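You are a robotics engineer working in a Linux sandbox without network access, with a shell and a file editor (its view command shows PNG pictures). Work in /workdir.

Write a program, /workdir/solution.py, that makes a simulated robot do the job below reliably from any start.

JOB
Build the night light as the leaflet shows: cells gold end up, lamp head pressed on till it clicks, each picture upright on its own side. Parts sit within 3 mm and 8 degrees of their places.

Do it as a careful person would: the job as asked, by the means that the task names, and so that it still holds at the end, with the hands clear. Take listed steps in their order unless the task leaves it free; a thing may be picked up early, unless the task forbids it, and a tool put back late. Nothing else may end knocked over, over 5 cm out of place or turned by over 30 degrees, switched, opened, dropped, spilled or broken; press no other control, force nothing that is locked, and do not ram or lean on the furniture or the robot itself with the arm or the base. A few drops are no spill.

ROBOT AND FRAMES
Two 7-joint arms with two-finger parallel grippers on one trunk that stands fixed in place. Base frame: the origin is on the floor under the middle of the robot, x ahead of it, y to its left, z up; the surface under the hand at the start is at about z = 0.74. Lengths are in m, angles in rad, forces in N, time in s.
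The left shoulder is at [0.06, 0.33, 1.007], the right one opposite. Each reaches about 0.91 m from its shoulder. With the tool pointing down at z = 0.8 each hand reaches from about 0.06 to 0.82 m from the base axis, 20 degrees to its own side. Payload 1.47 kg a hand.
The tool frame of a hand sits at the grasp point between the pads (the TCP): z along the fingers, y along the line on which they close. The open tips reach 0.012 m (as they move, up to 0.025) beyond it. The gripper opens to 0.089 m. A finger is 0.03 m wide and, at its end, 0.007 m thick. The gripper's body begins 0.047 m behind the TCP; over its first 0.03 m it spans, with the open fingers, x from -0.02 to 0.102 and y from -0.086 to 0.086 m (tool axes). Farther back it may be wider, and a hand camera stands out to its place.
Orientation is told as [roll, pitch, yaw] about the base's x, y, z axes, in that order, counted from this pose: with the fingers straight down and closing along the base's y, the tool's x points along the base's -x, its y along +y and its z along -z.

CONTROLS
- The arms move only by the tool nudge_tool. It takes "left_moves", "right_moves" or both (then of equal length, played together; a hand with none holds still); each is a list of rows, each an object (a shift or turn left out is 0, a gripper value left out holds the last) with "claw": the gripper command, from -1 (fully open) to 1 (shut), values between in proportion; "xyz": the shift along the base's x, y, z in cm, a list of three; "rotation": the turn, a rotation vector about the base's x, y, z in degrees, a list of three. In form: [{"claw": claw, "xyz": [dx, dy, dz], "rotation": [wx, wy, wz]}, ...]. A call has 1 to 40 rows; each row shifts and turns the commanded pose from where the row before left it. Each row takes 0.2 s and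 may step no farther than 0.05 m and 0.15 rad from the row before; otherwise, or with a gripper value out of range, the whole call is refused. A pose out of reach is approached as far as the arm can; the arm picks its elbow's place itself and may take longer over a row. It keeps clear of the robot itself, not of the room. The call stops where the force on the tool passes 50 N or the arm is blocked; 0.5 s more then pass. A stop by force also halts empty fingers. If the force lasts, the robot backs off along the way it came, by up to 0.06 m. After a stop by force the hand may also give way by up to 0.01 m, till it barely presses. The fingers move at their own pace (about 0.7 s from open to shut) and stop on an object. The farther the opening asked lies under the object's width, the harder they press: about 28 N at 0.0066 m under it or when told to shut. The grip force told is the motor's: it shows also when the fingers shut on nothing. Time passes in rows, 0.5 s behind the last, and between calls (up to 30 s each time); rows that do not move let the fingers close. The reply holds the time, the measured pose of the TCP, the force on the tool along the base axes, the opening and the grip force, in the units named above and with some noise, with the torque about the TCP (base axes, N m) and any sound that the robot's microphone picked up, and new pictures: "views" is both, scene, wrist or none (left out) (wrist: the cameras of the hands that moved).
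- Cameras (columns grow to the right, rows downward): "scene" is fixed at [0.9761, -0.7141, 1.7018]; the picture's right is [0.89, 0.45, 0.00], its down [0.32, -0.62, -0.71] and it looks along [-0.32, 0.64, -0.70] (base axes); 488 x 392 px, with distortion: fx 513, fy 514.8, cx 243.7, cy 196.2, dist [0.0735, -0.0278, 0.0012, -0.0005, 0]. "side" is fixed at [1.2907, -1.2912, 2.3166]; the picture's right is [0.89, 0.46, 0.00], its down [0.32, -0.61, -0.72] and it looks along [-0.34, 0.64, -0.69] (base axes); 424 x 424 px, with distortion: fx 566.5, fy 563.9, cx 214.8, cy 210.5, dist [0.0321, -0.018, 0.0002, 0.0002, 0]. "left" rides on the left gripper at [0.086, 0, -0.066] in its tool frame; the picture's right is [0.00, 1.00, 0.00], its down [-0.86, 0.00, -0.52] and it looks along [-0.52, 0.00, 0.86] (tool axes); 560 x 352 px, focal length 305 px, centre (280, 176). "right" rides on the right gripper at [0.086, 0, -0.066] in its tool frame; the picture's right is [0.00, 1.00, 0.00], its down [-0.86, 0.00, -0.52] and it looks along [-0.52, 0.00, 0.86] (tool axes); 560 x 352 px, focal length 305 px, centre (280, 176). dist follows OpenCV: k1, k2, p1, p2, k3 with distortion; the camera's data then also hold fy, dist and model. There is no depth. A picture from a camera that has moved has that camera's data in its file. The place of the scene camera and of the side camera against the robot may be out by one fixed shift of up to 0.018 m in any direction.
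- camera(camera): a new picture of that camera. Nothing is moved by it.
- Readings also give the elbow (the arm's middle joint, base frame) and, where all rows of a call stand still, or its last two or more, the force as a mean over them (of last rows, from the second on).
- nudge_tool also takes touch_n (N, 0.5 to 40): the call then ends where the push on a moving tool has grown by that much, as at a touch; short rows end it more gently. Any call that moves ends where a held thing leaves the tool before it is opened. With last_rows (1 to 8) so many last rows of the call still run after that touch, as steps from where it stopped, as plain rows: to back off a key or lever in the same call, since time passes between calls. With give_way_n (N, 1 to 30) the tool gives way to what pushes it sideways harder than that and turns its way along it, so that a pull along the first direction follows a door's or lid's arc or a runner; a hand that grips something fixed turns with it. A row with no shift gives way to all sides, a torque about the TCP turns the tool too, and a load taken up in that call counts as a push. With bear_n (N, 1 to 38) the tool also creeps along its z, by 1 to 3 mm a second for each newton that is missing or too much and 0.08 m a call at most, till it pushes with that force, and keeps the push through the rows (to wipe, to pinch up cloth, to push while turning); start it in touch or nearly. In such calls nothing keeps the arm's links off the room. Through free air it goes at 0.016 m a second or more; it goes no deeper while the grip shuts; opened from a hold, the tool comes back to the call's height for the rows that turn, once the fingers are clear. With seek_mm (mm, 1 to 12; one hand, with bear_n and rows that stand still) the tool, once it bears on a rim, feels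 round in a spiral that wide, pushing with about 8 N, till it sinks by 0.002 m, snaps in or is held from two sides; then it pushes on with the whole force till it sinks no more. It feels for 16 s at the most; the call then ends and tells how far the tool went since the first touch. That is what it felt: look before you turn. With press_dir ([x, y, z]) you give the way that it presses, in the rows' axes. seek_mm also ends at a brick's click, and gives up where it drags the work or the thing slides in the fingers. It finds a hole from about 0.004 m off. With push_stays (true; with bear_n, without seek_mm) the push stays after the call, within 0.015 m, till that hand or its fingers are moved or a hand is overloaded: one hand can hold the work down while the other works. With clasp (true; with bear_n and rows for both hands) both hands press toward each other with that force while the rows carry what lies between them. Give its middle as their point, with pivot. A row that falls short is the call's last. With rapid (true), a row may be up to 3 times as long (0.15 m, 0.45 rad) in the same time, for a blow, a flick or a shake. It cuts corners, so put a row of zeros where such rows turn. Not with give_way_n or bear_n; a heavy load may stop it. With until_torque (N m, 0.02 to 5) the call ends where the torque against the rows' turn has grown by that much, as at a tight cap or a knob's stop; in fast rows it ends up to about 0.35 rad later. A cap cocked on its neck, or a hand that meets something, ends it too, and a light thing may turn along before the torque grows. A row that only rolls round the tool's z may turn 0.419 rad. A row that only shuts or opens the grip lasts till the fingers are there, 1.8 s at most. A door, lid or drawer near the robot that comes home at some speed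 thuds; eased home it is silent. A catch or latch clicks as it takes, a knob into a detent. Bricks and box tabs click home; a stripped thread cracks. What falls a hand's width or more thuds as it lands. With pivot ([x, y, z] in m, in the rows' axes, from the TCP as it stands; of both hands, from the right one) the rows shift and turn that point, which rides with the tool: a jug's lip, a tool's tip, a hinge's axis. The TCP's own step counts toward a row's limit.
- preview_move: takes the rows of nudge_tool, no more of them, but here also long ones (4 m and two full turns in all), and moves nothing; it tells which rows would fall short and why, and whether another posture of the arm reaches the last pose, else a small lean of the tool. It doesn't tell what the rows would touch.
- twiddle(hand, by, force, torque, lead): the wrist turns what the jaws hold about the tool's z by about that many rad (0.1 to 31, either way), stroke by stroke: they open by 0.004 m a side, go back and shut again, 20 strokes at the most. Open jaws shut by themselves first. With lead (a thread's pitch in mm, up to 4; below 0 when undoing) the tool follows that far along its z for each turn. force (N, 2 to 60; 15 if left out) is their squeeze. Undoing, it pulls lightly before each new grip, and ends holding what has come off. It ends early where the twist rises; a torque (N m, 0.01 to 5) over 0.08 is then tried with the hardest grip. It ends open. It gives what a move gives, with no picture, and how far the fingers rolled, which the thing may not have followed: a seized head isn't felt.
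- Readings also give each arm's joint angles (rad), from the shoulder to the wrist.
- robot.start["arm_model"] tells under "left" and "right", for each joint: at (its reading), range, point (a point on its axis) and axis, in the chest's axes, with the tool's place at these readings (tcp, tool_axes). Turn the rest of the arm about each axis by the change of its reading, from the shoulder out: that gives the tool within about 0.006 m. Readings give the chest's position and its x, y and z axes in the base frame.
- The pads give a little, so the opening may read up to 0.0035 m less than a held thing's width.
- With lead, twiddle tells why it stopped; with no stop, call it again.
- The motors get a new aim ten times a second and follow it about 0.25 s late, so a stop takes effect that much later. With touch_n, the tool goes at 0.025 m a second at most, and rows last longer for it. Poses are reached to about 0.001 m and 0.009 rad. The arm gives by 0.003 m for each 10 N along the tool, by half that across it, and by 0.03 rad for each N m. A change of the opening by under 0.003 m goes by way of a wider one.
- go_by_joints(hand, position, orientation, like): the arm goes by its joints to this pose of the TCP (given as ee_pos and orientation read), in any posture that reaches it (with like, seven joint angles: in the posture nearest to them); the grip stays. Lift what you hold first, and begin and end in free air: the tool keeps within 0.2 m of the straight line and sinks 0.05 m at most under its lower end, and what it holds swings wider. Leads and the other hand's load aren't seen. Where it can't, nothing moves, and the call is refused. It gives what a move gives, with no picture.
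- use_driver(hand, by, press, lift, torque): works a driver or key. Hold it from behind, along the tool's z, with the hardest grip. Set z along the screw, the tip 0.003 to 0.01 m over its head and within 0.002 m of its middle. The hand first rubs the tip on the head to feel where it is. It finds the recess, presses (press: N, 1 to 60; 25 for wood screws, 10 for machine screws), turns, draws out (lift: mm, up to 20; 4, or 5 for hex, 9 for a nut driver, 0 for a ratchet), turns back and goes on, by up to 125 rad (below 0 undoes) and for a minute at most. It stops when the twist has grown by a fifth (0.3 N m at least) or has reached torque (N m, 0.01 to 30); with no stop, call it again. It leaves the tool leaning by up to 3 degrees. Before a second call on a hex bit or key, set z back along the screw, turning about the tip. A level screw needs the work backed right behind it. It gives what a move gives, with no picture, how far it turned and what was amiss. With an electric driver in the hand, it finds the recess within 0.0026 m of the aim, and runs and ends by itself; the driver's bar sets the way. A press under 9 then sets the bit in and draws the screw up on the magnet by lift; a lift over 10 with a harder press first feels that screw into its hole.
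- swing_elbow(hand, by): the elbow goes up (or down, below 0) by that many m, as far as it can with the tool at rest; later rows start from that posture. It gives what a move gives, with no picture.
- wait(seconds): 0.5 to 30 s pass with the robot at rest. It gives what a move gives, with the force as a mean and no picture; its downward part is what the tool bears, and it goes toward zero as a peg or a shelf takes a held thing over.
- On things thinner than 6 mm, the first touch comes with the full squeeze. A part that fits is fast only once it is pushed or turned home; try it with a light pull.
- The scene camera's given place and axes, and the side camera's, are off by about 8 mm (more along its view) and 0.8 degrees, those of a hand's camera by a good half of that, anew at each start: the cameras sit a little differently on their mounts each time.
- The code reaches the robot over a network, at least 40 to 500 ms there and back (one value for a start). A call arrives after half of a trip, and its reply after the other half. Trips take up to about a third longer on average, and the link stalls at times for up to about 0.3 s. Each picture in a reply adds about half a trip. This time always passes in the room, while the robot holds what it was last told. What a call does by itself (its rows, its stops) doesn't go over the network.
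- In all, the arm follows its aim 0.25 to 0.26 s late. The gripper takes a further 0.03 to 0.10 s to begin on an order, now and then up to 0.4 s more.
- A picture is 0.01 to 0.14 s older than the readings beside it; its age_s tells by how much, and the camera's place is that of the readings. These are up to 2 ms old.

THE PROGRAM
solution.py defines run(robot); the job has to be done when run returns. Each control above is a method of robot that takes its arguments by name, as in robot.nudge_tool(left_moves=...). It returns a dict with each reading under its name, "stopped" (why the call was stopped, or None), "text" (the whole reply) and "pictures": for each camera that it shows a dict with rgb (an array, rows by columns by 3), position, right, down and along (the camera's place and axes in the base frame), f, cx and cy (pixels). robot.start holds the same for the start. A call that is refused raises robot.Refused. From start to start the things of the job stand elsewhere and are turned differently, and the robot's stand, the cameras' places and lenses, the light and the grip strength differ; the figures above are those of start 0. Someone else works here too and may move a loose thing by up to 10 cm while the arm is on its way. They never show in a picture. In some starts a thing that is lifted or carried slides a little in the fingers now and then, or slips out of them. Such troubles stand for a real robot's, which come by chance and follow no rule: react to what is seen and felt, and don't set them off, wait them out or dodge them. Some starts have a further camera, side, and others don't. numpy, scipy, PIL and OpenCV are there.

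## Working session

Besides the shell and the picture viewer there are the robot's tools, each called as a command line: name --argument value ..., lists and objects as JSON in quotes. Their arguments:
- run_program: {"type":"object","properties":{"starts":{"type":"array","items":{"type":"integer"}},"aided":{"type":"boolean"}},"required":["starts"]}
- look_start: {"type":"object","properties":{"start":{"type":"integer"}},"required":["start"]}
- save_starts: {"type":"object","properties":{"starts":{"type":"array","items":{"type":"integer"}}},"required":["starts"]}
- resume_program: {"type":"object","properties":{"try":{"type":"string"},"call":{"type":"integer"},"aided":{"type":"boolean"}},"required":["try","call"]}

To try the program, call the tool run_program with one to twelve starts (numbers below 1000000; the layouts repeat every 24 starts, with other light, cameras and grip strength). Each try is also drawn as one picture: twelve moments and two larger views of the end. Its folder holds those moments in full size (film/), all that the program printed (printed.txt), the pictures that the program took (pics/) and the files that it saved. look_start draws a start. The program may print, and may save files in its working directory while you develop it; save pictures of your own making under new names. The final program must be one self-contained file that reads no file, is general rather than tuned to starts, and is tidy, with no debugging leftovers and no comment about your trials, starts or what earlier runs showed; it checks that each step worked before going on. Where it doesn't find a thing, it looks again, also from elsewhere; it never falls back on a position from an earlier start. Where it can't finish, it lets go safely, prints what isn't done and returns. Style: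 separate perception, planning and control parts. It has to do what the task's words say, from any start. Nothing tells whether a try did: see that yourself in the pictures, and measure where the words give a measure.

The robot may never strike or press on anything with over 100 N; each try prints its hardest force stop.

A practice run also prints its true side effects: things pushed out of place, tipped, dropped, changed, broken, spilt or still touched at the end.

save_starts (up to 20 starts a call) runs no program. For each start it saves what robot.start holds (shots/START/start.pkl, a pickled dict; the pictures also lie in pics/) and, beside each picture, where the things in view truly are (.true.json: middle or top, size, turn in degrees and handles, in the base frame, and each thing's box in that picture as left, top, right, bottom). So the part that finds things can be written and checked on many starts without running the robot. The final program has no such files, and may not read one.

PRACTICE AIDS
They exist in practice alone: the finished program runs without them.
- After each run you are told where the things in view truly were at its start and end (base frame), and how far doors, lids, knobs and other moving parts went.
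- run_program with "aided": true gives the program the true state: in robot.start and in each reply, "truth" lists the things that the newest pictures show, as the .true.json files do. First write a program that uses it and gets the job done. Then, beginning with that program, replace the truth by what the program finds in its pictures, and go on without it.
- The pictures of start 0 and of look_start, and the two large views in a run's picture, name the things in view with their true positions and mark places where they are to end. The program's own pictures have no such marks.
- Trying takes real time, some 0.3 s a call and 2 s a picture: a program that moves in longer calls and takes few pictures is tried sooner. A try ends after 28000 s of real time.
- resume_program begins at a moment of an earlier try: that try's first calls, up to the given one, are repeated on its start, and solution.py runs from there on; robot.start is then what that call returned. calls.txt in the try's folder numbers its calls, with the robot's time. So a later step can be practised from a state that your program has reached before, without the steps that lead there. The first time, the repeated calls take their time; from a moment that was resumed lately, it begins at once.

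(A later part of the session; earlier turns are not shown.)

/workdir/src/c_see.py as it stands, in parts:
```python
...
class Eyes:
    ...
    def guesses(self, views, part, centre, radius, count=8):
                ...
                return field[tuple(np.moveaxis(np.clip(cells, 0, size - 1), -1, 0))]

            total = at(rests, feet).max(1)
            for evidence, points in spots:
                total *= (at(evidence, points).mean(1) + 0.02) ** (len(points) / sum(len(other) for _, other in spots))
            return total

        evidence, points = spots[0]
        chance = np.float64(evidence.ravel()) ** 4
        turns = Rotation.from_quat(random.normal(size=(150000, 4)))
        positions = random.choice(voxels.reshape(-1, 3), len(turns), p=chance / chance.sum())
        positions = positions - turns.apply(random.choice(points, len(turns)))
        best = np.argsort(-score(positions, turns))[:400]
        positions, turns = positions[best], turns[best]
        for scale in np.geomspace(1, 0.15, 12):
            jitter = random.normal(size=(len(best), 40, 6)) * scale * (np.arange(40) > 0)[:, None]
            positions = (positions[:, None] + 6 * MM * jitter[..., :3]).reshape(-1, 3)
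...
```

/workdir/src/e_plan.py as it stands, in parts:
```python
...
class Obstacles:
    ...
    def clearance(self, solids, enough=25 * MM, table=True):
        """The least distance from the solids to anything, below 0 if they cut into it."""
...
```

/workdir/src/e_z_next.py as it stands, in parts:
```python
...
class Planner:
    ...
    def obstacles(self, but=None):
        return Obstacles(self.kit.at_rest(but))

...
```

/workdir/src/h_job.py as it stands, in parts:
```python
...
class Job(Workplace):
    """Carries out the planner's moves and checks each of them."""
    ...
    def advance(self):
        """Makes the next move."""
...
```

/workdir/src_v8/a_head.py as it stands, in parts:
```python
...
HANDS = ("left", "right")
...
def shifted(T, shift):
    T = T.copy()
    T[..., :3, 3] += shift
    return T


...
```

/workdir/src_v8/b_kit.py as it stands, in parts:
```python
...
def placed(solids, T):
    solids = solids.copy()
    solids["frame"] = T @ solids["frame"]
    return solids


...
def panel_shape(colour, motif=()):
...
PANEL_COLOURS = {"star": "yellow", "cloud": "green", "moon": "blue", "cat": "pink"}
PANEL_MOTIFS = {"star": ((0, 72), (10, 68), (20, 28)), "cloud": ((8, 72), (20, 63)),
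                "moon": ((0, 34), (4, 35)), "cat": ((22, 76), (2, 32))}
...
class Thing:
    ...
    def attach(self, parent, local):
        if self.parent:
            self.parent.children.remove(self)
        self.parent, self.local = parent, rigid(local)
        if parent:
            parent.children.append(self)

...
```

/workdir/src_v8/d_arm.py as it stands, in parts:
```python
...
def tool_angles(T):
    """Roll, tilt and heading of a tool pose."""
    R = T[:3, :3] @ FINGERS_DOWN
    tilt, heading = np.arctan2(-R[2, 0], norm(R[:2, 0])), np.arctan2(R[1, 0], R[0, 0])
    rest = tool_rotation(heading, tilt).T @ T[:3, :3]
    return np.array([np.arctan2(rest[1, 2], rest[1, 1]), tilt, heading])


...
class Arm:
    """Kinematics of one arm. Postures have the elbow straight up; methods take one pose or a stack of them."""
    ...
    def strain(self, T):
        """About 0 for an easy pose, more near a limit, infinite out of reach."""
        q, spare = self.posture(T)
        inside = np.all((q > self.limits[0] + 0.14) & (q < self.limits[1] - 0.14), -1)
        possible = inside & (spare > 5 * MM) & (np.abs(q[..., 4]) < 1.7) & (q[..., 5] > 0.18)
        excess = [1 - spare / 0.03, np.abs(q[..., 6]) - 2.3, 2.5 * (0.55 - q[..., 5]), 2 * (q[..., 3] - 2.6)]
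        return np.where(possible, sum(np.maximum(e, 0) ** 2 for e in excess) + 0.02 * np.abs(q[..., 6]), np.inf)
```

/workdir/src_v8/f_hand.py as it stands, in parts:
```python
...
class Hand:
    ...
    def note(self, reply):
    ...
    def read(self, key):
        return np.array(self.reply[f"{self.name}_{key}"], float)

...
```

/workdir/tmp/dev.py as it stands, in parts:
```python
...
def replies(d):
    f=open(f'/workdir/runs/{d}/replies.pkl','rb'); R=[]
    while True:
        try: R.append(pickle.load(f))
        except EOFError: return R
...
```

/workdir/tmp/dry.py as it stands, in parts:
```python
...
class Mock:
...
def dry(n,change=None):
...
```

run_program --starts '[197,203,204,205,206,207,208,209,210,211,212,213]'

```text
start 197: the program ran to its end; ended at 599 s after 318 calls; force stops 0; side effects: none; picture: runs/027_start197/film.png
truly, at the start (base frame, m): night light base middle [0.555, 0.063, 0.759], turned -62.0 degrees; battery cell middle [0.422, 0.199, 0.77], turned -43.0 degrees; battery cell middle [0.467, 0.158, 0.77], turned -43.0 degrees; grooved post middle [0.46, 0.239, 0.812], turned -43.0 degrees; grooved post middle [0.504, 0.198, 0.812], turned -43.0 degrees; grooved post middle [0.497, 0.279, 0.812], turned -133.0 degrees; grooved post middle [0.541, 0.239, 0.812], turned 47.0 degrees; cat panel middle [0.733, 0.012, 0.8], turned -46.0 degrees; moon panel middle [0.675, -0.044, 0.8], turned -46.0 degrees; cloud panel middle [0.762, 0.04, 0.8], turned -46.0 degrees; star panel middle [0.704, -0.016, 0.8], turned -46.0 degrees; top frame middle [0.331, 0.097, 0.745], turned -27.0 degrees; lantern roof middle [0.645, -0.163, 0.764], turned -153.0 degrees; lamp head middle [0.409, -0.062, 0.771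], turned -22.0 degrees; post holder middle [0.482, 0.217, 0.749], turned -43.0 degrees; panel holder middle [0.718, -0.003, 0.755], turned -46.0 degrees
truly, at the end (base frame, m): night light base middle [0.555, 0.063, 0.759], turned -62.0 degrees; battery cell middle [0.554, 0.073, 0.784], turned 88.0 degrees; battery cell middle [0.562, 0.057, 0.784], turned 13.0 degrees; grooved post middle [0.577, 0.129, 0.813], turned -152.0 degrees; grooved post middle [0.494, 0.084, 0.813], turned -61.0 degrees; grooved post middle [0.621, 0.046, 0.813], turned 118.0 degrees; grooved post middle [0.538, 0.001, 0.813], turned 28.0 degrees; cat panel middle [0.516, 0.042, 0.814], turned -62.0 degrees; moon panel middle [0.58, 0.024, 0.814], turned 29.0 degrees; cloud panel middle [0.599, 0.087, 0.814], turned -62.0 degrees; star panel middle [0.536, 0.107, 0.814], turned 28.0 degrees; top frame middle [0.557, 0.065, 0.875], turned -62.0 degrees; lantern roof middle [0.557, 0.065, 0.896], turned -152.0 degrees; lamp head middle [0.558, 0.065, 0.802], turned -8.0 degrees; post holder middle [0.481, 0.218, 0.749], turned -42.0 degrees
The night light is built.
miss; the top frame slipped out of the fingers; the right arm fell short: stopped (right hand): the held thing left the tool; the commanded pose is now the measured one

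start 203: the program ran to its end; ended at 771 s after 410 calls; force stops 0; side effects: none; picture: runs/027_start203/film.png
truly, at the start (base frame, m): night light base middle [0.593, -0.008, 0.759], turned -90.0 degrees; battery cell middle [0.637, 0.181, 0.77], turned -81.0 degrees; battery cell middle [0.646, 0.122, 0.77], turned -81.0 degrees; grooved post middle [0.691, 0.19, 0.812], turned -81.0 degrees; grooved post middle [0.701, 0.131, 0.812], turned -81.0 degrees; grooved post middle [0.745, 0.199, 0.812], turned -171.0 degrees; grooved post middle [0.755, 0.139, 0.812], turned 9.0 degrees; cat panel middle [0.707, -0.206, 0.8], turned -87.0 degrees; moon panel middle [0.627, -0.21, 0.8], turned -87.0 degrees; cloud panel middle [0.747, -0.204, 0.8], turned -87.0 degrees; star panel middle [0.667, -0.208, 0.8], turned -87.0 degrees; top frame middle [0.526, 0.139, 0.745], turned -95.0 degrees; lantern roof middle [0.49, -0.206, 0.764], turned -104.0 degrees; lamp head middle [0.467, -0.081, 0.771], turned -108.0 degrees; post holder middle [0.695, 0.159, 0.749], turned -81.0 degrees; footboard panel middle [0.713, -0.605, 0.779], turned -90.0 degrees
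truly, at the end (base frame, m): night light base middle [0.592, -0.008, 0.759], turned -90.0 degrees; battery cell middle [0.594, 0.002, 0.784], turned 150.0 degrees; battery cell middle [0.594, -0.015, 0.784], turned 15.0 degrees; grooved post middle [0.548, 0.04, 0.813], turned -90.0 degrees; grooved post middle [0.642, 0.04, 0.813], turned -179.0 degrees; grooved post middle [0.642, -0.053, 0.813], turned 90.0 degrees; grooved post middle [0.548, -0.054, 0.813], turned 1.0 degrees; cat panel middle [0.547, -0.006, 0.814], turned -90.0 degrees; moon panel middle [0.596, -0.054, 0.814], turned -180.0 degrees; cloud panel middle [0.641, -0.006, 0.814], turned -90.0 degrees; star panel middle [0.596, 0.04, 0.814], turned 179.0 degrees; top frame middle [0.594, -0.006, 0.876], turned -180.0 degrees; lantern roof middle [0.565, -0.11, 0.764], turned -89.0 degrees; lamp head middle [0.595, -0.007, 0.802], turned -93.0 degrees
Stopped: there is no free way for the right arm
Not fitted: roof
miss; DROP panel look; dropped; DROP panel look; dropped; DROP roof swing; dropped; there is no free way for the right arm

start 204: the program ran to its end; ended at 728 s after 337 calls; force stops 0; side effects: none; picture: runs/027_start204/film.png
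truly, at the start (base frame, m): night light base middle [0.548, 0.025, 0.759], turned -92.0 degrees; battery cell middle [0.586, 0.214, 0.77], turned -97.0 degrees; battery cell middle [0.579, 0.154, 0.77], turned -97.0 degrees; grooved post middle [0.641, 0.207, 0.812], turned -97.0 degrees; grooved post middle [0.634, 0.148, 0.812], turned -97.0 degrees; grooved post middle [0.695, 0.201, 0.812], turned 173.0 degrees; grooved post middle [0.689, 0.141, 0.812], turned -7.0 degrees; cat panel middle [0.665, -0.175, 0.8], turned -106.0 degrees; moon panel middle [0.588, -0.153, 0.8], turned -106.0 degrees; cloud panel middle [0.703, -0.187, 0.8], turned -106.0 degrees; star panel middle [0.626, -0.164, 0.8], turned -106.0 degrees; top frame middle [0.45, 0.188, 0.745], turned -103.0 degrees; lantern roof middle [0.457, -0.225, 0.764], turned 43.0 degrees; lamp head middle [0.404, -0.104, 0.771], turned -14.0 degrees; post holder middle [0.636, 0.177, 0.749], turned -97.0 degrees; footboard panel middle [0.663, -0.555, 0.779], turned -90.0 degrees
truly, at the end (base frame, m): night light base middle [0.547, 0.026, 0.759], turned -93.0 degrees; battery cell middle [0.551, 0.036, 0.784], turned 102.0 degrees; battery cell middle [0.549, 0.018, 0.784], turned 27.0 degrees; grooved post middle [0.505, 0.076, 0.813], turned -93.0 degrees; grooved post middle [0.599, 0.072, 0.813], turned 177.0 degrees; grooved post middle [0.595, -0.022, 0.813], turned 87.0 degrees; grooved post middle [0.501, -0.018, 0.813], turned -2.0 degrees; cat panel middle [0.503, 0.03, 0.814], turned -92.0 degrees; moon panel middle [0.549, -0.019, 0.814], turned 177.0 degrees; cloud panel middle [0.597, 0.026, 0.814], turned -92.0 degrees; star panel middle [0.552, 0.074, 0.814], turned 177.0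 degrees; top frame middle [0.55, 0.028, 0.875], turned 177.0 degrees; lantern roof middle [0.55, 0.027, 0.896], turned 87.0 degrees; lamp head middle [0.55, 0.027, 0.802], turned -1.0 degrees
The night light is built.
miss; miss; DROP panel rise; dropped; miss

start 205: the program ran to its end; ended at 633 s after 379 calls; force stops 0; side effects: none; picture: runs/027_start205/film.png
truly, at the start (base frame, m): night light base middle [0.483, 0.454, 0.759], turned 7.0 degrees; battery cell middle [0.296, 0.427, 0.77], turned -1.0 degrees; battery cell middle [0.356, 0.426, 0.77], turned -1.0 degrees; grooved post middle [0.297, 0.482, 0.812], turned -1.0 degrees; grooved post middle [0.357, 0.481, 0.812], turned -1.0 degrees; grooved post middle [0.298, 0.537, 0.812], turned -91.0 degrees; grooved post middle [0.358, 0.536, 0.812], turned 89.0 degrees; cat panel middle [0.667, 0.508, 0.8], turned -2.0 degrees; moon panel middle [0.665, 0.428, 0.8], turned -2.0 degrees; cloud panel middle [0.669, 0.548, 0.8], turned -2.0 degrees; star panel middle [0.666, 0.468, 0.8], turned -2.0 degrees; top frame middle [0.353, 0.289, 0.745], turned -160.0 degrees; lantern roof middle [0.717, 0.333, 0.764], turned 37.0 degrees; lamp head middle [0.517, 0.306, 0.771], turned -120.0 degrees; post holder middle [0.328, 0.48, 0.749], turned -1.0 degrees; night light leaflet middle [0.481, 0.746, 0.873], turned -14.0 degrees
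truly, at the end (base frame, m): night light base middle [0.483, 0.454, 0.759], turned 7.0 degrees; battery cell middle [0.491, 0.458, 0.784], turned 106.0 degrees; battery cell middle [0.473, 0.456, 0.784], turned -53.0 degrees; grooved post middle [0.441, 0.404, 0.813], turned 7.0 degrees; grooved post middle [0.43, 0.498, 0.813], turned -83.0 degrees; grooved post middle [0.523, 0.51, 0.813], turned -173.0 degrees; grooved post middle [0.534, 0.416, 0.813], turned 98.0 degrees; cat panel middle [0.488, 0.41, 0.814], turned 7.0 degrees; moon panel middle [0.529, 0.463, 0.814], turned 97.0 degrees; cloud panel middle [0.477, 0.504, 0.814], turned 7.0 degrees; star panel middle [0.436, 0.451, 0.814], turned 97.0 degrees; top frame middle [0.482, 0.456, 0.875], turned -83.0 degrees; lantern roof middle [0.482, 0.457, 0.896], turned 97.0 degrees; lamp head middle [0.482, 0.457, 0.802], turned -97.0 degrees; post holder middle [0.328, 0.48, 0.749], turned -1.0 degrees; night light leaflet middle [0.481, 0.746, 0.873], turned -14.0 degrees
The night light is built.
DROP cell swing; dropped; miss; miss; DROP frame look; dropped

start 206: the program ran to its end; ended at 1090 s after 474 calls; force stops 0; side effects: none; picture: runs/027_start206/film.png
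truly, at the start (base frame, m): night light base middle [0.61, 0.073, 0.759], turned -47.0 degrees; battery cell middle [0.457, 0.203, 0.77], turned -43.0 degrees; battery cell middle [0.502, 0.162, 0.77], turned -43.0 degrees; grooved post middle [0.495, 0.243, 0.812], turned -43.0 degrees; grooved post middle [0.539, 0.203, 0.812], turned -43.0 degrees; grooved post middle [0.532, 0.284, 0.812], turned -133.0 degrees; grooved post middle [0.576, 0.243, 0.812], turned 47.0 degrees; cat panel middle [0.771, -0.027, 0.8], turned -56.0 degrees; moon panel middle [0.705, -0.072, 0.8], turned -56.0 degrees; cloud panel middle [0.804, -0.005, 0.8], turned -56.0 degrees; star panel middle [0.738, -0.05, 0.8], turned -56.0 degrees; top frame middle [0.375, 0.099, 0.745], turned -36.0 degrees; lantern roof middle [0.693, -0.208, 0.764], turned 123.0 degrees; lamp head middle [0.561, -0.108, 0.771], turned -41.0 degrees; post holder middle [0.517, 0.222, 0.749], turned -43.0 degrees; panel holder middle [0.754, -0.04, 0.755], turned -56.0 degrees
truly, at the end (base frame, m): night light base middle [0.612, 0.073, 0.759], turned -47.0 degrees; battery cell middle [0.608, 0.081, 0.784], turned 59.0 degrees; battery cell middle [0.619, 0.069, 0.784], turned 74.0 degrees; grooved post middle [0.615, 0.142, 0.813], turned -137.0 degrees; grooved post middle [0.547, 0.078, 0.813], turned -45.0 degrees; grooved post middle [0.68, 0.074, 0.813], turned 133.0 degrees; grooved post middle [0.611, 0.009, 0.813], turned 44.0 degrees; cat panel middle [0.579, 0.044, 0.814], turned -46.0 degrees; moon panel middle [0.645, 0.041, 0.814], turned 43.0 degrees; cloud panel middle [0.647, 0.108, 0.814], turned 133.0 degrees; star panel middle [0.581, 0.111, 0.814], turned 43.0 degrees; top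 frame middle [0.613, 0.075, 0.876], turned -47.0 degrees; lantern roof middle [0.612, 0.076, 0.896], turned 133.0 degrees; lamp head middle [0.613, 0.076, 0.802], turned -97.0 degrees
The night light is built.
miss; DROP lamp swing; dropped; miss; DROP panel swing; dropped; miss

start 207: the program ran to its end; ended at 475 s after 240 calls; force stops 0; side effects: none; picture: runs/027_start207/film.png
truly, at the start (base frame, m): night light base middle [0.635, -0.067, 0.759], turned 95.0 degrees; battery cell middle [0.51, 0.086, 0.77], turned -33.0 degrees; battery cell middle [0.561, 0.054, 0.77], turned -33.0 degrees; grooved post middle [0.54, 0.132, 0.812], turned -33.0 degrees; grooved post middle [0.59, 0.1, 0.812], turned -33.0 degrees; grooved post middle [0.57, 0.179, 0.812], turned -123.0 degrees; grooved post middle [0.62, 0.146, 0.812], turned 57.0 degrees; cat panel middle [0.801, -0.128, 0.8], turned -47.0 degrees; moon panel middle [0.742, -0.183, 0.8], turned -47.0 degrees; cloud panel middle [0.83, -0.101, 0.8], turned -47.0 degrees; star panel middle [0.771, -0.156, 0.8], turned -47.0 degrees; top frame middle [0.438, -0.02, 0.745], turned 47.0 degrees; lantern roof middle [0.728, -0.322, 0.764], turned 64.0 degrees; lamp head middle [0.534, -0.159, 0.771], turned 42.0 degrees; post holder middle [0.565, 0.115, 0.749], turned -33.0 degrees
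truly, at the end (base frame, m): night light base middle [0.635, -0.068, 0.759], turned 95.0 degrees; battery cell middle [0.633, -0.077, 0.784], turned -55.0 degrees; battery cell middle [0.631, -0.06, 0.784], turned -145.0 degrees; grooved post middle [0.581, -0.026, 0.813], turned -85.0 degrees; grooved post middle [0.683, -0.111, 0.813], turned 95.0 degrees; grooved post middle [0.674, -0.018, 0.813], turned -175.0 degrees; grooved post middle [0.59, -0.119, 0.813], turned 5.0 degrees; cat panel middle [0.801, -0.128, 0.8], turned -47.0 degrees; moon panel middle [0.742, -0.183, 0.8], turned -47.0 degrees; cloud panel middle [0.585, -0.073, 0.814], turned -85.0 degrees; star panel middle [0.725, -0.047, 0.755], turned -47.0 degrees; top frame middle [0.438, -0.02, 0.745], turned 47.0 degrees; lantern roof middle [0.728, -0.322, 0.764], turned 64.0 degrees; lamp head middle [0.632, -0.069, 0.802], turned 32.0 degrees
Stopped: no grasp reaches both the star panel and its place
Not fitted: star panel, moon panel, cat panel, top frame, roof
DROP lamp swing; dropped; DROP panel swing; dropped; no grasp reaches both the star panel and its place

start 208: the program ran to its end; ended at 669 s after 309 calls; force stops 0; side effects: none; picture: runs/027_start208/film.png
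truly, at the start (base frame, m): night light base middle [0.568, -0.026, 0.759], turned -41.0 degrees; battery cell middle [0.459, 0.165, 0.77], turned -51.0 degrees; battery cell middle [0.497, 0.118, 0.77], turned -51.0 degrees; grooved post middle [0.502, 0.2, 0.812], turned -51.0 degrees; grooved post middle [0.54, 0.153, 0.812], turned -51.0 degrees; grooved post middle [0.545, 0.234, 0.812], turned -141.0 degrees; grooved post middle [0.583, 0.187, 0.812], turned 39.0 degrees; cat panel middle [0.766, -0.072, 0.8], turned -39.0 degrees; moon panel middle [0.716, -0.134, 0.8], turned -39.0 degrees; cloud panel middle [0.791, -0.041, 0.8], turned -39.0 degrees; star panel middle [0.741, -0.103, 0.8], turned -39.0 degrees; top frame middle [0.388, 0.014, 0.745], turned -45.0 degrees; lantern roof middle [0.654, -0.241, 0.764], turned -61.0 degrees; lamp head middle [0.517, -0.162, 0.771], turned 21.0 degrees; post holder middle [0.521, 0.175, 0.749], turned -51.0 degrees; panel holder middle [0.754, -0.089, 0.755], turned -39.0 degrees
truly, at the end (base frame, m): night light base middle [0.568, -0.026, 0.759], turned -41.0 degrees; battery cell middle [0.562, -0.017, 0.784], turned 49.0 degrees; battery cell middle [0.576, -0.028, 0.784], turned 78.0 degrees; grooved post middle [0.565, 0.043, 0.813], turned -130.0 degrees; grooved post middle [0.503, -0.027, 0.813], turned -40.0 degrees; grooved post middle [0.636, -0.019, 0.813], turned 139.0 degrees; grooved post middle [0.573, -0.09, 0.813], turned 49.0 degrees; cat panel middle [0.538, -0.058, 0.814], turned -42.0 degrees; moon panel middle [0.604, -0.055, 0.814], turned 49.0 degrees; cloud panel middle [0.6, 0.011, 0.814], turned -41.0 degrees; star panel middle [0.534, 0.007, 0.814], turned 48.0 degrees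; top frame middle [0.569, -0.025, 0.876], turned -41.0 degrees; lantern roof middle [0.569, -0.024, 0.896], turned -41.0 degrees; lamp head middle [0.569, -0.023, 0.802], turned 39.0 degrees
The night light is built.
miss; miss

start 209: the program ran to its end; ended at 774 s after 382 calls; force stops 0; side effects: none; picture: runs/027_start209/film.png
truly, at the start (base frame, m): night light base middle [0.64, 0.009, 0.759], turned -98.0 degrees; battery cell middle [0.463, 0.138, 0.77], turned -45.0 degrees; battery cell middle [0.506, 0.096, 0.77], turned -45.0 degrees; grooved post middle [0.502, 0.177, 0.812], turned -45.0 degrees; grooved post middle [0.544, 0.135, 0.812], turned -45.0 degrees; grooved post middle [0.541, 0.216, 0.812], turned -135.0 degrees; grooved post middle [0.583, 0.173, 0.812], turned 45.0 degrees; cat panel middle [0.763, -0.111, 0.8], turned -46.0 degrees; moon panel middle [0.706, -0.166, 0.8], turned -46.0 degrees; cloud panel middle [0.792, -0.083, 0.8], turned -46.0 degrees; star panel middle [0.735, -0.139, 0.8], turned -46.0 degrees; top frame middle [0.397, 0.032, 0.745], turned 51.0 degrees; lantern roof middle [0.674, -0.281, 0.764], turned -100.0 degrees; lamp head middle [0.495, -0.088, 0.771], turned 59.0 degrees; post holder middle [0.523, 0.155, 0.749], turned -45.0 degrees; panel holder middle [0.749, -0.126, 0.755], turned -46.0 degrees
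truly, at the end (base frame, m): night light base middle [0.64, 0.009, 0.759], turned -98.0 degrees; battery cell middle [0.644, 0.019, 0.784], turned 133.0 degrees; battery cell middle [0.642, 0.001, 0.784], turned -9.0 degrees; grooved post middle [0.603, 0.063, 0.813], turned -99.0 degrees; grooved post middle [0.683, -0.044, 0.813], turned 82.0 degrees; grooved post middle [0.696, 0.049, 0.813], turned 172.0 degrees; grooved post middle [0.59, -0.03, 0.813], turned -9.0 degrees; cat panel middle [0.596, 0.016, 0.814], turned -99.0 degrees; moon panel middle [0.637, -0.038, 0.814], turned -8.0 degrees; cloud panel middle [0.69, 0.002, 0.814], turned -98.0 degrees; star panel middle [0.65, 0.055, 0.814], turned -8.0 degrees; top frame middle [0.645, 0.009, 0.876], turned -8.0 degrees; lantern roof middle [0.643, 0.009, 0.896], turned -98.0 degrees; lamp head middle [0.643, 0.01, 0.802], turned 81.0 degrees
The night light is built.
DROP cell look; dropped; DROP post rise; dropped; miss; miss; DROP panel swing; dropped

start 210: the program did not end by itself; ended at 120 s after 50 calls; force stops 0; side effects: nl cell1 is still touched; picture: runs/027_start210/film.png
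truly, at the start (base frame, m): night light base middle [0.593, 0.012, 0.759], turned -51.0 degrees; battery cell middle [0.484, 0.178, 0.77], turned -42.0 degrees; battery cell middle [0.529, 0.138, 0.77], turned -42.0 degrees; grooved post middle [0.521, 0.219, 0.812], turned -42.0 degrees; grooved post middle [0.566, 0.179, 0.812], turned -42.0 degrees; grooved post middle [0.558, 0.26, 0.812], turned -132.0 degrees; grooved post middle [0.602, 0.22, 0.812], turned 48.0 degrees; cat panel middle [0.765, -0.063, 0.8], turned -58.0 degrees; moon panel middle [0.697, -0.105, 0.8], turned -58.0 degrees; cloud panel middle [0.799, -0.042, 0.8], turned -58.0 degrees; star panel middle [0.731, -0.084, 0.8], turned -58.0 degrees; top frame middle [0.423, 0.079, 0.745], turned -49.0 degrees; lantern roof middle [0.687, -0.252, 0.764], turned -41.0 degrees; lamp head middle [0.53, -0.11, 0.771], turned 6.0 degrees; post holder middle [0.544, 0.198, 0.749], turned -42.0 degrees; panel holder middle [0.748, -0.075, 0.755], turned -58.0 degrees
truly, at the end (base frame, m): night light base middle [0.593, 0.012, 0.759], turned -51.0 degrees; battery cell middle [0.484, 0.178, 0.77], turned -42.0 degrees; battery cell middle [0.6, 0.009, 0.784], turned 84.0 degrees; grooved post middle [0.521, 0.219, 0.812], turned -42.0 degrees; grooved post middle [0.566, 0.179, 0.812], turned -42.0 degrees; grooved post middle [0.558, 0.26, 0.812], turned -132.0 degrees; grooved post middle [0.602, 0.22, 0.812], turned 48.0 degrees; cat panel middle [0.765, -0.063, 0.8], turned -58.0 degrees; moon panel middle [0.697, -0.105, 0.8], turned -58.0 degrees; cloud panel middle [0.799, -0.042, 0.8], turned -58.0 degrees; star panel middle [0.731, -0.084, 0.8], turned -58.0 degrees; top frame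 middle [0.423, 0.079, 0.745], turned -49.0 degrees; lantern roof middle [0.687, -0.252, 0.764], turned -41.0 degrees; lamp head middle [0.53, -0.11, 0.771], turned 6.0 degrees; panel holder middle [0.748, -0.075, 0.755], turned -58.0 degrees; post holder middle [0.544, 0.198, 0.749], turned -42.0 degrees

start 211: the program ran to its end; ended at 942 s after 426 calls; force stops 0; side effects: none; picture: runs/027_start211/film.png
truly, at the start (base frame, m): night light base middle [0.606, -0.087, 0.759], turned -70.0 degrees; battery cell middle [0.497, 0.096, 0.77], turned -54.0 degrees; battery cell middle [0.533, 0.048, 0.77], turned -54.0 degrees; grooved post middle [0.541, 0.129, 0.812], turned -54.0 degrees; grooved post middle [0.577, 0.08, 0.812], turned -54.0 degrees; grooved post middle [0.585, 0.161, 0.812], turned -144.0 degrees; grooved post middle [0.621, 0.113, 0.812], turned 36.0 degrees; cat panel middle [0.82, -0.16, 0.8], turned -55.0 degrees; moon panel middle [0.754, -0.205, 0.8], turned -55.0 degrees; cloud panel middle [0.852, -0.137, 0.8], turned -55.0 degrees; star panel middle [0.787, -0.182, 0.8], turned -55.0 degrees; top frame middle [0.413, 0.007, 0.745], turned -42.0 degrees; lantern roof middle [0.671, -0.296, 0.764], turned 106.0 degrees; lamp head middle [0.554, -0.238, 0.771], turned -10.0 degrees; post holder middle [0.559, 0.103, 0.749], turned -54.0 degrees; night light leaflet middle [0.811, 0.202, 0.873], turned -43.0 degrees
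truly, at the end (base frame, m): night light base middle [0.606, -0.087, 0.759], turned -70.0 degrees; battery cell middle [0.606, -0.078, 0.784], turned -109.0 degrees; battery cell middle [0.612, -0.093, 0.784], turned 155.0 degrees; grooved post middle [0.669, -0.114, 0.813], turned 110.0 degrees; grooved post middle [0.549, -0.057, 0.813], turned -70.0 degrees; grooved post middle [0.637, -0.025, 0.813], turned -160.0 degrees; grooved post middle [0.58, -0.146, 0.813], turned 20.0 degrees; cat panel middle [0.564, -0.101, 0.814], turned -71.0 degrees; moon panel middle [0.624, -0.13, 0.814], turned 20.0 degrees; cloud panel middle [0.653, -0.07, 0.814], turned -70.0 degrees; star panel middle [0.593, -0.042, 0.814], turned 20.0 degrees; top frame middle [0.609, -0.087, 0.875], turned -70.0 degrees; lantern roof middle [0.61, -0.086, 0.896], turned 109.0 degrees; lamp head middle [0.609, -0.085, 0.802], turned -5.0 degrees
The night light is built.
miss; DROP cell swing; dropped; DROP panel look; dropped; the roof keeps moving

start 212: the program ran to its end; ended at 325 s after 118 calls; force stops 0; side effects: none; picture: runs/027_start212/film.png
truly, at the start (base frame, m): night light base middle [0.643, -0.019, 0.759], turned -69.0 degrees; battery cell middle [0.502, 0.11, 0.77], turned -33.0 degrees; battery cell middle [0.553, 0.078, 0.77], turned -33.0 degrees; grooved post middle [0.532, 0.157, 0.812], turned -33.0 degrees; grooved post middle [0.583, 0.124, 0.812], turned -33.0 degrees; grooved post middle [0.562, 0.203, 0.812], turned -123.0 degrees; grooved post middle [0.612, 0.17, 0.812], turned 57.0 degrees; cat panel middle [0.799, -0.122, 0.8], turned -60.0 degrees; moon panel middle [0.73, -0.163, 0.8], turned -60.0 degrees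; cloud panel middle [0.834, -0.102, 0.8], turned -60.0 degrees; star panel middle [0.765, -0.142, 0.8], turned -60.0 degrees; top frame middle [0.429, 0.008, 0.745], turned -127.0 degrees; lantern roof middle [0.665, -0.294, 0.764], turned 38.0 degrees; lamp head middle [0.569, -0.153, 0.771], turned -59.0 degrees; post holder middle [0.558, 0.139, 0.749], turned -33.0 degrees
truly, at the end (base frame, m): night light base middle [0.643, -0.019, 0.759], turned -69.0 degrees; battery cell middle [0.642, -0.009, 0.784], turned 142.0 degrees; battery cell middle [0.618, 0.084, 0.747], turned 101.0 degrees; grooved post middle [0.532, 0.157, 0.812], turned -33.0 degrees; grooved post middle [0.583, 0.124, 0.812], turned -33.0 degrees; grooved post middle [0.562, 0.203, 0.812], turned -123.0 degrees; grooved post middle [0.612, 0.17, 0.812], turned 57.0 degrees; cat panel middle [0.799, -0.122, 0.8], turned -60.0 degrees; moon panel middle [0.73, -0.163, 0.8], turned -60.0 degrees; cloud panel middle [0.834, -0.102, 0.8], turned -60.0 degrees; star panel middle [0.765, -0.142, 0.8], turned -60.0 degrees; top frame middle [0.429, 0.008, 0.745], turned -127.0 degrees; lantern roof middle [0.665, -0.294, 0.764], turned 38.0 degrees; lamp head middle [0.569, -0.153, 0.771], turned -59.0 degrees
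Stopped: there is no free way for the left arm
Not fitted: cell, lamp, post, post, post, post, star panel, cloud panel, moon panel, cat panel, top frame, roof
DROP cell swing; dropped; miss; there is no free way for the left arm

start 213: the program ran to its end; ended at 830 s after 400 calls; force stops 0; side effects: none; picture: runs/027_start213/film.png
truly, at the start (base frame, m): night light base middle [0.599, -0.09, 0.759], turned -50.0 degrees; battery cell middle [0.488, 0.116, 0.77], turned -47.0 degrees; battery cell middle [0.529, 0.072, 0.77], turned -47.0 degrees; grooved post middle [0.529, 0.154, 0.812], turned -47.0 degrees; grooved post middle [0.569, 0.11, 0.812], turned -47.0 degrees; grooved post middle [0.569, 0.191, 0.812], turned -137.0 degrees; grooved post middle [0.61, 0.147, 0.812], turned 43.0 degrees; cat panel middle [0.79, -0.107, 0.8], turned -51.0 degrees; moon panel middle [0.728, -0.157, 0.8], turned -51.0 degrees; cloud panel middle [0.821, -0.082, 0.8], turned -51.0 degrees; star panel middle [0.759, -0.132, 0.8], turned -51.0 degrees; top frame middle [0.407, -0.002, 0.745], turned -50.0 degrees; lantern roof middle [0.729, -0.309, 0.764], turned 136.0 degrees; lamp head middle [0.628, -0.23, 0.771], turned 109.0 degrees; post holder middle [0.549, 0.13, 0.749], turned -47.0 degrees
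truly, at the end (base frame, m): night light base middle [0.599, -0.089, 0.759], turned -49.0 degrees; battery cell middle [0.595, -0.08, 0.784], turned -177.0 degrees; battery cell middle [0.606, -0.093, 0.784], turned 146.0 degrees; grooved post middle [0.667, -0.092, 0.813], turned 131.0 degrees; grooved post middle [0.534, -0.081, 0.813], turned -50.0 degrees; grooved post middle [0.606, -0.02, 0.813], turned -140.0 degrees; grooved post middle [0.595, -0.153, 0.813], turned 40.0 degrees; cat panel middle [0.565, -0.117, 0.814], turned -49.0 degrees; moon panel middle [0.631, -0.123, 0.814], turned 40.0 degrees; cloud panel middle [0.636, -0.056, 0.814], turned -50.0 degrees; star panel middle [0.57, -0.051, 0.814], turned -140.0 degrees; top frame middle [0.6, -0.087, 0.876], turned -50.0 degrees; lantern roof middle [0.6, -0.087, 0.896], turned 130.0 degrees; lamp head middle [0.601, -0.087, 0.802], turned 20.0 degrees
The night light is built.
DROP cell look; dropped; DROP lamp swing; dropped
```

```bash
cd /workdir && cp tmp/clean_v8.py solution.py; ls -la runs/027_start210 | head -20; tail -5 runs/027_start210/log.txt | cut -c1-220; cat runs/027_start210/printed.txt; tail -3 runs/027_start210/calls.txt; free -m; nproc; dmesg 2>/dev/null | tail -3
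```

```text
total 16724
drwxr-xr-x   4 agent agent     4096 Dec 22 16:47 .
drwxr-xr-x 148 agent agent     4096 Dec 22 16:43 ..
-rw-r--r--   1 agent agent     1084 Jan  1  1970 calls.txt
drwxr-xr-x   2 agent agent     4096 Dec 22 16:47 film
-rw-r--r--   1 agent agent  1257169 Jan  1  1970 film.png
-rw-r--r--   1 agent agent     6014 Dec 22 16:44 jobs.seq
-rw-r--r--   1 agent agent     8021 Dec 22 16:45 log.txt
-rw-r--r--   1 agent agent    62414 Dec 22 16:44 o001_pick.jpg
-rw-r--r--   1 agent agent    59908 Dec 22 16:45 o002_held.jpg
-rw-r--r--   1 agent agent    65752 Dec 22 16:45 o003_held.jpg
-rw-r--r--   1 agent agent    60800 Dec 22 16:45 o004_held.jpg
drwxr-xr-x   2 agent agent     4096 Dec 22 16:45 pics
-rw-r--r--   1 agent agent        0 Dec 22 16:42 printed.txt
-rw-r--r--   1 agent agent 13056479 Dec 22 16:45 replies.pkl
-rw-r--r--   1 agent agent   127591 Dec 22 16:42 solution.py
-rw-r--r--   1 agent agent  2380592 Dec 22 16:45 states.seq
      #49 l 23r [  0.    0.  -33.6]  {'touch_n': 7} -> [602.9   8.3 812.7] F [-0.2 -0.2  1. ] g 0.0144 stopped in row 23 (left hand): the force on the tool changed by as muc t 119.2 
  down [-0.3125  0.5706  0.3211] 1
      #50 l 1r [0. 0. 0.]  {'views': 'wrist'} -> [603.    8.2 812.7] F [0.1 0.  0.7] g 0.0144  t 120.2 
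in hand [0.0998 0.0783 0.0289] [0.0008 0.0091 0.0013] (0.9005 38)
   shown 4 held
48 113.8 s nudge_tool
49 119.2 s nudge_tool
50 120.2 s nudge_tool
               total        used        free      shared  buff/cache   available
Mem:            3984         366        3362          13         497        3618
Swap:              0           0           0
2
```

```bash
cd /workdir && for s in 203 212; do echo == $s; n=$(grep -n "no free way" runs/027_start$s/log.txt | head -1 | cut -d: -f1); sed -n "$((n-12)),$((n+5))p" runs/027_start$s/log.txt | cut -c1-200;  done
```

```text
== 203
      #400 r 1r [0 0 0] (0.2944)  -> [ 563.3 -114.5  836.9] F [-0.1  0.  -0. ] g 0.0315  t 724.9 
      #401 r 1r [0. 0. 0.]  {'views': 'wrist'} -> [ 563.3 -114.4  836.9] F [ 0.3 -0.2  0.1] g 0.0315  t 725.7 
follow roof [0.0184 0.584  0.    ] -0.04036 0.8269 180
   shown 95 pick
      #402 r 1r [ 1.2  0.8 -0. ]   -> [ 563.9 -112.9  836.9] F [-1.1 -0.9 -0.5] g 0.0315  t 726.6 
      #403 r 9r [  0.   0. -40.]  {'touch_n': 4} -> [ 564.7 -113.7  797.2] F [-0.3  0.2 -0.4] g 0.0315  t 729.1 
      #404 r 1r [0 0 0] (1)  -> [ 565.4 -114.3  797.2] F [-0.2  0.2  0.2] g 0.0179  t 730.1 
gripped 0.0179 [ 7.49  0.79 56.93] [ 8.21  0.   56.46]
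      #405 r 5r [-0. -0. 20.]   -> [ 563.6 -114.   817.4] F [-0.1  0.3  0.3] g 0.0179  t 731.7 
      #406 r 1r [0. 0. 0.]  {'views': 'wrist'} -> [ 563.7 -114.   817.4] F [ 0.   0.  -0.9] g 0.0179  t 732.6 
in hand [ 0.259  -0.8574 -0.0599] [-0.2561  0.0303  0.0396] (0.8301 163)
   shown 96 held
SETBACK there is no free way for the right arm
STEP call 406
SETBACK there is no free way for the right arm
STEP call 406
SETBACK there is no free way for the right arm
STEP call 406
== 212
   shown 24 examined
   shown 25 examined
other cell 0.9305 219
other lamp 0.9698 128
other post 0.9307 437
other post 0.924 482
other post 0.9202 430
other post 0.9574 446
other top frame 0.9491 455
STEP call 117
cost 3.754
== cell left [ 0. 65.  0.] 0.014 post holder [ 0.03  -0.055  0.006] [0. 0. 1.]
SETBACK there is no free way for the left arm
STEP call 117
cost 3.754
== cell left [ 0. 65.  0.] 0.014 post holder [ 0.03  -0.055  0.006] [0. 0. 1.]
SETBACK there is no free way for the left arm
STEP call 117
```

```bash
cd /workdir && cat tmp/resume.py | cut -c1-200; cat tmp/dev.py | head -40 | cut -c1-180; cat src/d_arm.py | sed -n 1,81p; ls -la runs/027_start2{03,04,05,06,07,08,09,10,11}/{jobs.seq,log.txt} --time-style=full-iso | awk '{print $7,$9}' | cut -c1-8,19-
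```

```text
# ---- resume from a saved job state (development) ----
def _seq(p):
    f = open(p, 'rb'); R = []
    while True:
        try: R.append(pickle.load(f))
        except EOFError: return R
def run(robot):
    import glob
    t = robot.start['t']
    for d in RESUME:
        R = _seq(f'/workdir/runs/{d}/replies.pkl'); JS = _seq(f'/workdir/runs/{d}/jobs.seq')
        hit = [J for J in JS if abs(R[J['call']][2].get('t', -9) - t) < 3 and norm(np.array(R[J['call']][2]['left_ee_pos']) - robot.start['left_ee_pos']) + norm(np.array(R[J['call']][2]['right_ee_pos'
        if hit: J = hit[0]; break
    log('resumed', d, J['call'], t)
    now = robot.start; spy = Spy(robot); spy.start = R[0][2]; spy.last = now
    job = Job(spy); T = job.kit.things
    for th, (name, local, p, seen) in zip(T, J['things']):
        th.attach(None if p is None else T[p], local); th.name = name; th.last_seen = seen
        if name.endswith(' panel'): k = name.split()[0]; th.shape = panel_shape(PANEL_COLOURS[k], PANEL_MOTIFS[k]); job.kit.panels[k] = th
    job.area = J['area']
    for h, e, b in zip(job.hands, J['cams'], J['bias']):
        h.camera.error, h.camera.calibrated, h.bias = e, True, b
        h.note({k: v for k, v in now.items() if k != 'pictures'})
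        if h.name == J['active']: job.active = h
    job.survey = lambda: None
    _Job = Job
    globals()['Job'] = lambda robot: job
    _run(spy)
    if NOTED: print('; '.join(NOTED)[:400])
RESUME = ['016_start120', '016_start121', '016_start123', '016_start124', '016_start127', '016_start128']
import sys,pickle,glob,re,time,os
sys.path.insert(0,'/workdir/tmp')
for f in sorted(glob.glob('/workdir/src/[a-f]_*.py')): exec(compile(open(f).read(),f,'exec'))
from truth import truth
from mont import mont
np.set_printoptions(precision=3,suppress=True,linewidth=170)
def overlay(eyes,view,things,s=2,spots=False,gamma=.65):
    im=cv2.resize((255*(np.clip(view.image[:,:,::-1],0,255)/255.)**gamma).astype(np.uint8),None,fx=s,fy=s,interpolation=cv2.INTER_CUBIC)
    for t in things:
        if t.pose is None: continue
        P,n=eyes.edges(view,t)
        sh,st=eyes.measure(view,P,n,2)
        for p,a,b in zip(view.project(P),sh,st): cv2.circle(im,tuple((((p+.5)*s-.5)*8).round().astype(int).tolist()),8,(0,255,0) if abs(a)<1.1 and b>.04 else (0,0,255),-1,cv2.LINE_
    return im
def truth_poses(s):
    D=truth(s%24); o={}
    def T(t,off=(0,0,0)): return upright(t['centre'][0],t['centre'][1],TABLE,np.radians(t['yaw']))@pose(off)
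    for k,n,off in (('base','night light base',(0,.002,0)),('frame','top frame',(0,0,0)),('roof','lantern roof',(0,0,0)),('lamp','lamp head',(0,0,0)),('leaflet','night light leafle
        if n in D: o[k]=T(D[n][0],off)
    o['rack']=T(D['cat panel'][0],(0,-.02,0))
    c=np.mean([t['centre'] for t in D['battery cell']],0) if 'battery cell' in D else None
    if c is not None: o['tray']=T({'centre':c,'yaw':D['battery cell'][0]['yaw']},(0,.055,0))
    return o
def cam_prior(first): return np.array([.004]*3+[.007]*3+([1e-5,1e-5,.004] if first else [.002,.002,.004]))
def load_survey(s):
    R=pickle.load(open('/workdir/tmp/surv_fit.pkl','rb'))[s]; D=pickle.load(open('/workdir/'+R['file'],'rb'))
    kit=Kit(); eyes=Eyes(kit); cams={h:Camera() for h in HANDS}
    for k,T in R['poses'].items(): getattr(kit,k).pose=T
    for h in HANDS: cams[h].error=R['cams'][h]; cams[h].calibrated=True
    return kit,eyes,[View(p,cams[h],.0888) for h,p in D['views']]
SURV=[0,3,7,9,12,13,15,17,19,20,23]
def crop(eyes,view,thing,r=.07,size=400,things=None,z=.02):
    c=apply(thing.pose,[0,0,z]); p=view.project(c); d=apply(inverse(view.pose),c)[2]; rp=r/d*view.focal; s=size/2/rp
    M=np.array([[s,0,size/2-s*p[0]],[0,s,size/2-s*p[1]]])
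    im=cv2.warpAffine((255*(np.clip(view.image[:,:,::-1],0,255)/255.)**.65).astype(np.uint8),M,(size,size),flags=cv2.INTER_CUBIC)
    for t in ([thing] if things is None else things):
        P,n=eyes.edges(view,t); sh,st=eyes.measure(view,P,n,2)
        for q,a,b in zip(view.project(P),sh,st): cv2.circle(im,tuple(((q*s+M[:,2])*8).round().astype(int).tolist()),8,(0,255,0) if abs(a)<1.1 and b>.04 else (0,0,255),-1,cv2.LINE_A
    return im
def replies(d):

# ----------------------------------------------------------------------------
# Planning: what the arms can reach
# ----------------------------------------------------------------------------

FINGERS_DOWN = np.diag([-1.0, 1.0, -1.0])


def tool_rotation(heading, tilt=0.0, roll=0.0):
    """The camera faces along heading; a tilt above 0 raises it over the fingers."""
    return Rotation.from_euler("xyz", [roll, tilt, heading]).as_matrix() @ FINGERS_DOWN


def tool_angles(T):
    """Roll, tilt and heading of a tool pose."""
    R = T[:3, :3] @ FINGERS_DOWN
    tilt, heading = np.arctan2(-R[2, 0], norm(R[:2, 0])), np.arctan2(R[1, 0], R[0, 0])
    rest = tool_rotation(heading, tilt).T @ T[:3, :3]
    return np.array([np.arctan2(rest[1, 2], rest[1, 1]), tilt, heading])


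def straight(A, B, stride=0.04, twist=0.12):
    """Poses on the straight way from A to B, without A."""
    shift, angle = (B - A)[:3, 3], turn_vector(B[:3, :3] @ A[:3, :3].T)
    count = int(max(norm(shift) / stride, norm(angle) / twist)) + 1
    shares = np.arange(1, count + 1) / count
    return [pose(A[:3, 3] + share * shift, turn(share * angle) @ A[:3, :3]) for share in shares]


class Arm:
    """Kinematics of one arm. Postures have the elbow straight up; methods take one pose or a stack of them."""

    def __init__(self, start, hand):
        model = start["arm_model"][hand]
        chest = pose(start["chest position"], np.array(start["chest axes"]).T)
        undo, self.points, self.axes = chest, [], []
        for angle, point, axis in zip(model["at"], model["point"], unit(np.array(model["axis"]))):
            self.points.append(apply(undo, point))
            self.axes.append(undo[:3, :3] @ axis)
            undo = undo @ about(point, -angle * axis)
        self.home = undo @ pose(model["tcp"], np.array(model["tool_axes"]).T)
        self.shoulder, elbow, wrist = self.points[1::2]
        self.upper, self.fore, self.flange = elbow - self.shoulder, wrist - elbow, self.home[:3, 3] - wrist
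        self.sense = np.sign(self.axes[0][2])
        self.limits = np.array(model["range"]).T

    def azimuth(self, point):
        return np.arctan2(point[1] - self.shoulder[1], point[0] - self.shoulder[0])

    def tool_at(self, joints):
        turns = [about(point, angle * axis) for point, axis, angle in zip(self.points, self.axes, joints)]
        return functools.reduce(np.matmul, turns) @ self.home

    def posture(self, T):
        """The joint angles for a tool pose, and the reach that is left."""
        a, b = norm(self.upper), norm(self.fore)
        axis = T[..., :3, 2]
        flange = T[..., :3, 3] - self.flange[2] * axis - self.shoulder
        forearm = unit(flange)
        for _ in range(6):
            wrist = flange + self.flange[0] * unit(forearm - (forearm * axis).sum(-1, keepdims=True) * axis)
            span = np.clip(norm(wrist), abs(a - b) + 0.01, a + b - 1e-4)
            drop = np.arctan2(norm(wrist[..., :2]), wrist[..., 2])
            lean = drop - np.arccos((a * a + span * span - b * b) / (2 * a * span)) - np.arctan2(*self.upper[::2])
            pitch = drop + np.arccos((b * b + span * span - a * a) / (2 * b * span)) - np.arctan2(*self.fore[::2])
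            out = unit(wrist * [1, 1, 0])
            forearm = out * np.sin(pitch)[..., None] + Z * np.cos(pitch)[..., None]
        side = np.cross(Z, out)
        W = np.stack([np.cross(side, forearm), side, forearm], -2) @ T[..., :3, :3] * [-1, -1, 1]
        joints = [self.sense * np.arctan2(out[..., 1], out[..., 0]), lean, 0 * lean, pitch - lean,
                  self.sense * np.arctan2(W[..., 1, 2], W[..., 0, 2]), np.arccos(np.clip(W[..., 2, 2], -1, 1)),
                  self.sense * np.arctan2(W[..., 2, 1], -W[..., 2, 0])]
        return np.stack(joints, -1), a + b - norm(wrist)

    def strain(self, T):
        """About 0 for an easy pose, more near a limit, infinite out of reach."""
        q, spare = self.posture(T)
        inside = np.all((q > self.limits[0] + 0.14) & (q < self.limits[1] - 0.14), -1)
        possible = inside & (spare > 5 * MM) & (np.abs(q[..., 4]) < 1.7) & (q[..., 5] > 0.18)
        excess = [1 - spare / 0.03, np.abs(q[..., 6]) - 2.3, 2.5 * (0.55 - q[..., 5]), 2 * (q[..., 3] - 2.6)]
        return np.where(possible, sum(np.maximum(e, 0) ** 2 for e in excess) + 0.02 * np.abs(q[..., 6]), np.inf)
17:00:15 runs/027_start203/jobs.seq
17:01:00 runs/027_start203/log.txt
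16:59:35 runs/027_start204/jobs.seq
17:00:35 runs/027_start204/log.txt
16:58:05 runs/027_start205/jobs.seq
16:58:32 runs/027_start205/log.txt
17:07:01 runs/027_start206/jobs.seq
17:07:56 runs/027_start206/log.txt
17:00:13 runs/027_start207/jobs.seq
17:00:50 runs/027_start207/log.txt
16:58:33 runs/027_start208/jobs.seq
16:59:16 runs/027_start208/log.txt
16:59:25 runs/027_start209/jobs.seq
17:00:09 runs/027_start209/log.txt
16:44:31 runs/027_start210/jobs.seq
16:45:33 runs/027_start210/log.txt
17:02:12 runs/027_start211/jobs.seq
17:03:49 runs/027_start211/log.txt
```

```bash
cd /workdir && cat > tmp/state.py <<'E'
"""loads a saved job state of a dev run into a kinematic mock (no vision)"""
import sys
ARGS=sys.argv[1:]; sys.argv=sys.argv[:1]
exec(open('/workdir/tmp/dry.py').read().split("def dry(")[0])
def seq(p):
    f=open(p,'rb'); R=[]
    while True:
        try: R.append(pickle.load(f))
        except Exception: return R
def log(*a):
    if a[0] in('cost','==','== drag','SETBACK','route'): print('  ',*a)
def load(run,call):
    R=seq(f'/workdir/runs/{run}/replies.pkl'); J=[j for j in seq(f'/workdir/runs/{run}/jobs.seq') if j['call']<=call][-1]
    rb=Mock(0); rb.start=R[0][2]; rb.arms={h:Arm(rb.start,h) for h in HANDS}
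    rb.state={k:v for k,v in R[min(J['call'],len(R)-1)][2].items() if k!='pictures' and 'mean force' not in k}
    job=rb.job=Job(rb); T=job.kit.things; job.kit.area=J['area']
    for th,(name,local,p,seen) in zip(T,J['things']):
        th.attach(None if p is None else T[p],local); th.name=name; th.last_seen=seen
        if name.endswith(' panel'): k=name.split()[0]; th.shape=panel_shape(PANEL_COLOURS[k],PANEL_MOTIFS[k]); job.kit.panels[k]=th
    for h,e,b,a in zip(job.hands,J['cams'],J['bias'],J['active']):
        h.camera.error,h.camera.calibrated,h.bias,h.active=e,True,b,a; h.note(dict(rb.state,stopped=None))
    E=job.eyes; E.fit=E.locate=E.find_grooves=lambda *a,**k:None
    E.support=lambda *a:(1,100); E.refit=E.confidence=E.in_hand=lambda *a:1; E.snug=E.make_out=lambda *a,**k:1; E.height_in_place=lambda *a:(0,1)
    pick=job.pick
    def p2(hand,part,grasp): rb.width=grasp.width; rb.short=grasp.short; pick(hand,part,grasp)
    job.pick=p2; print(run,'state at call',J['call']); return job
E
cat > tmp/t45.py <<'E'
exec(open('/workdir/tmp/state.py').read())
_route=route
def route(arm,obstacles,body,A,B,joints,arrival=0.0):
    w=_route(arm,obstacles,body,A,B,joints,arrival)
    if w is None:
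        room=lambda T:obstacles.clearance(placed(body,T))*1000
        print('no way',A[:3,3],B[:3,3],np.degrees(tool_angles(B)),arrival)
        for T in (A,B): print(' up',[round(room(shifted(T,Z*h)),1) for h in np.arange(0,.25,.02)],[round(float(arm.strain(shifted(T,Z*h))),1) for h in np.arange(0,.3,.04)])
    return w
for run,call in (('027_start203',399),('027_start212',117)):
    job=load(run,call)
    try: job.advance()
    except Setback as e: print(e)
E
python3 tmp/t45.py 2>&1 | sed 's/np.float64//g'; grep -n "STEP call" runs/027_start203/log.txt | uniq -f2 | tail -4
```

```text
027_start203 state at call 397
   cost 0.6544340786298543
   == roof right [  0. -12.   0.] 0.0174 base [0.    0.    0.131] [0. 0. 1.]
027_start212 state at call 117
   cost 3.7540162755787065
   == cell left [ 0. 65.  0.] 0.014 post holder [ 0.03  -0.055  0.006] [0. 0. 1.]
no way [0.625 0.153 0.938] [0.633 0.086 0.81 ] [  -0.    -25.   -168.78] 0.7794814788848159
 up [25.0, 25.0, 25.0, 25.0, 25.0, 25.0, 25.0, 25.0, 25.0, 25.0, 25.0, 25.0, 25.0] [0.0, 0.0, 0.0, 0.0, 0.0, 0.5, inf, inf]
 up [(-0.0), (-0.0), (7.6), (10.0), (19.4), 25.0, 25.0, 25.0, 25.0, 25.0, 25.0, 25.0, 25.0] [0.6, inf, inf, inf, inf, inf, inf, inf]
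there is no free way for the left arm
762:STEP call 381
803:STEP call 397
821:STEP call 406
895:    save_job(job, 'step'); log('STEP call', job.robot.n); return _advance(job)
```

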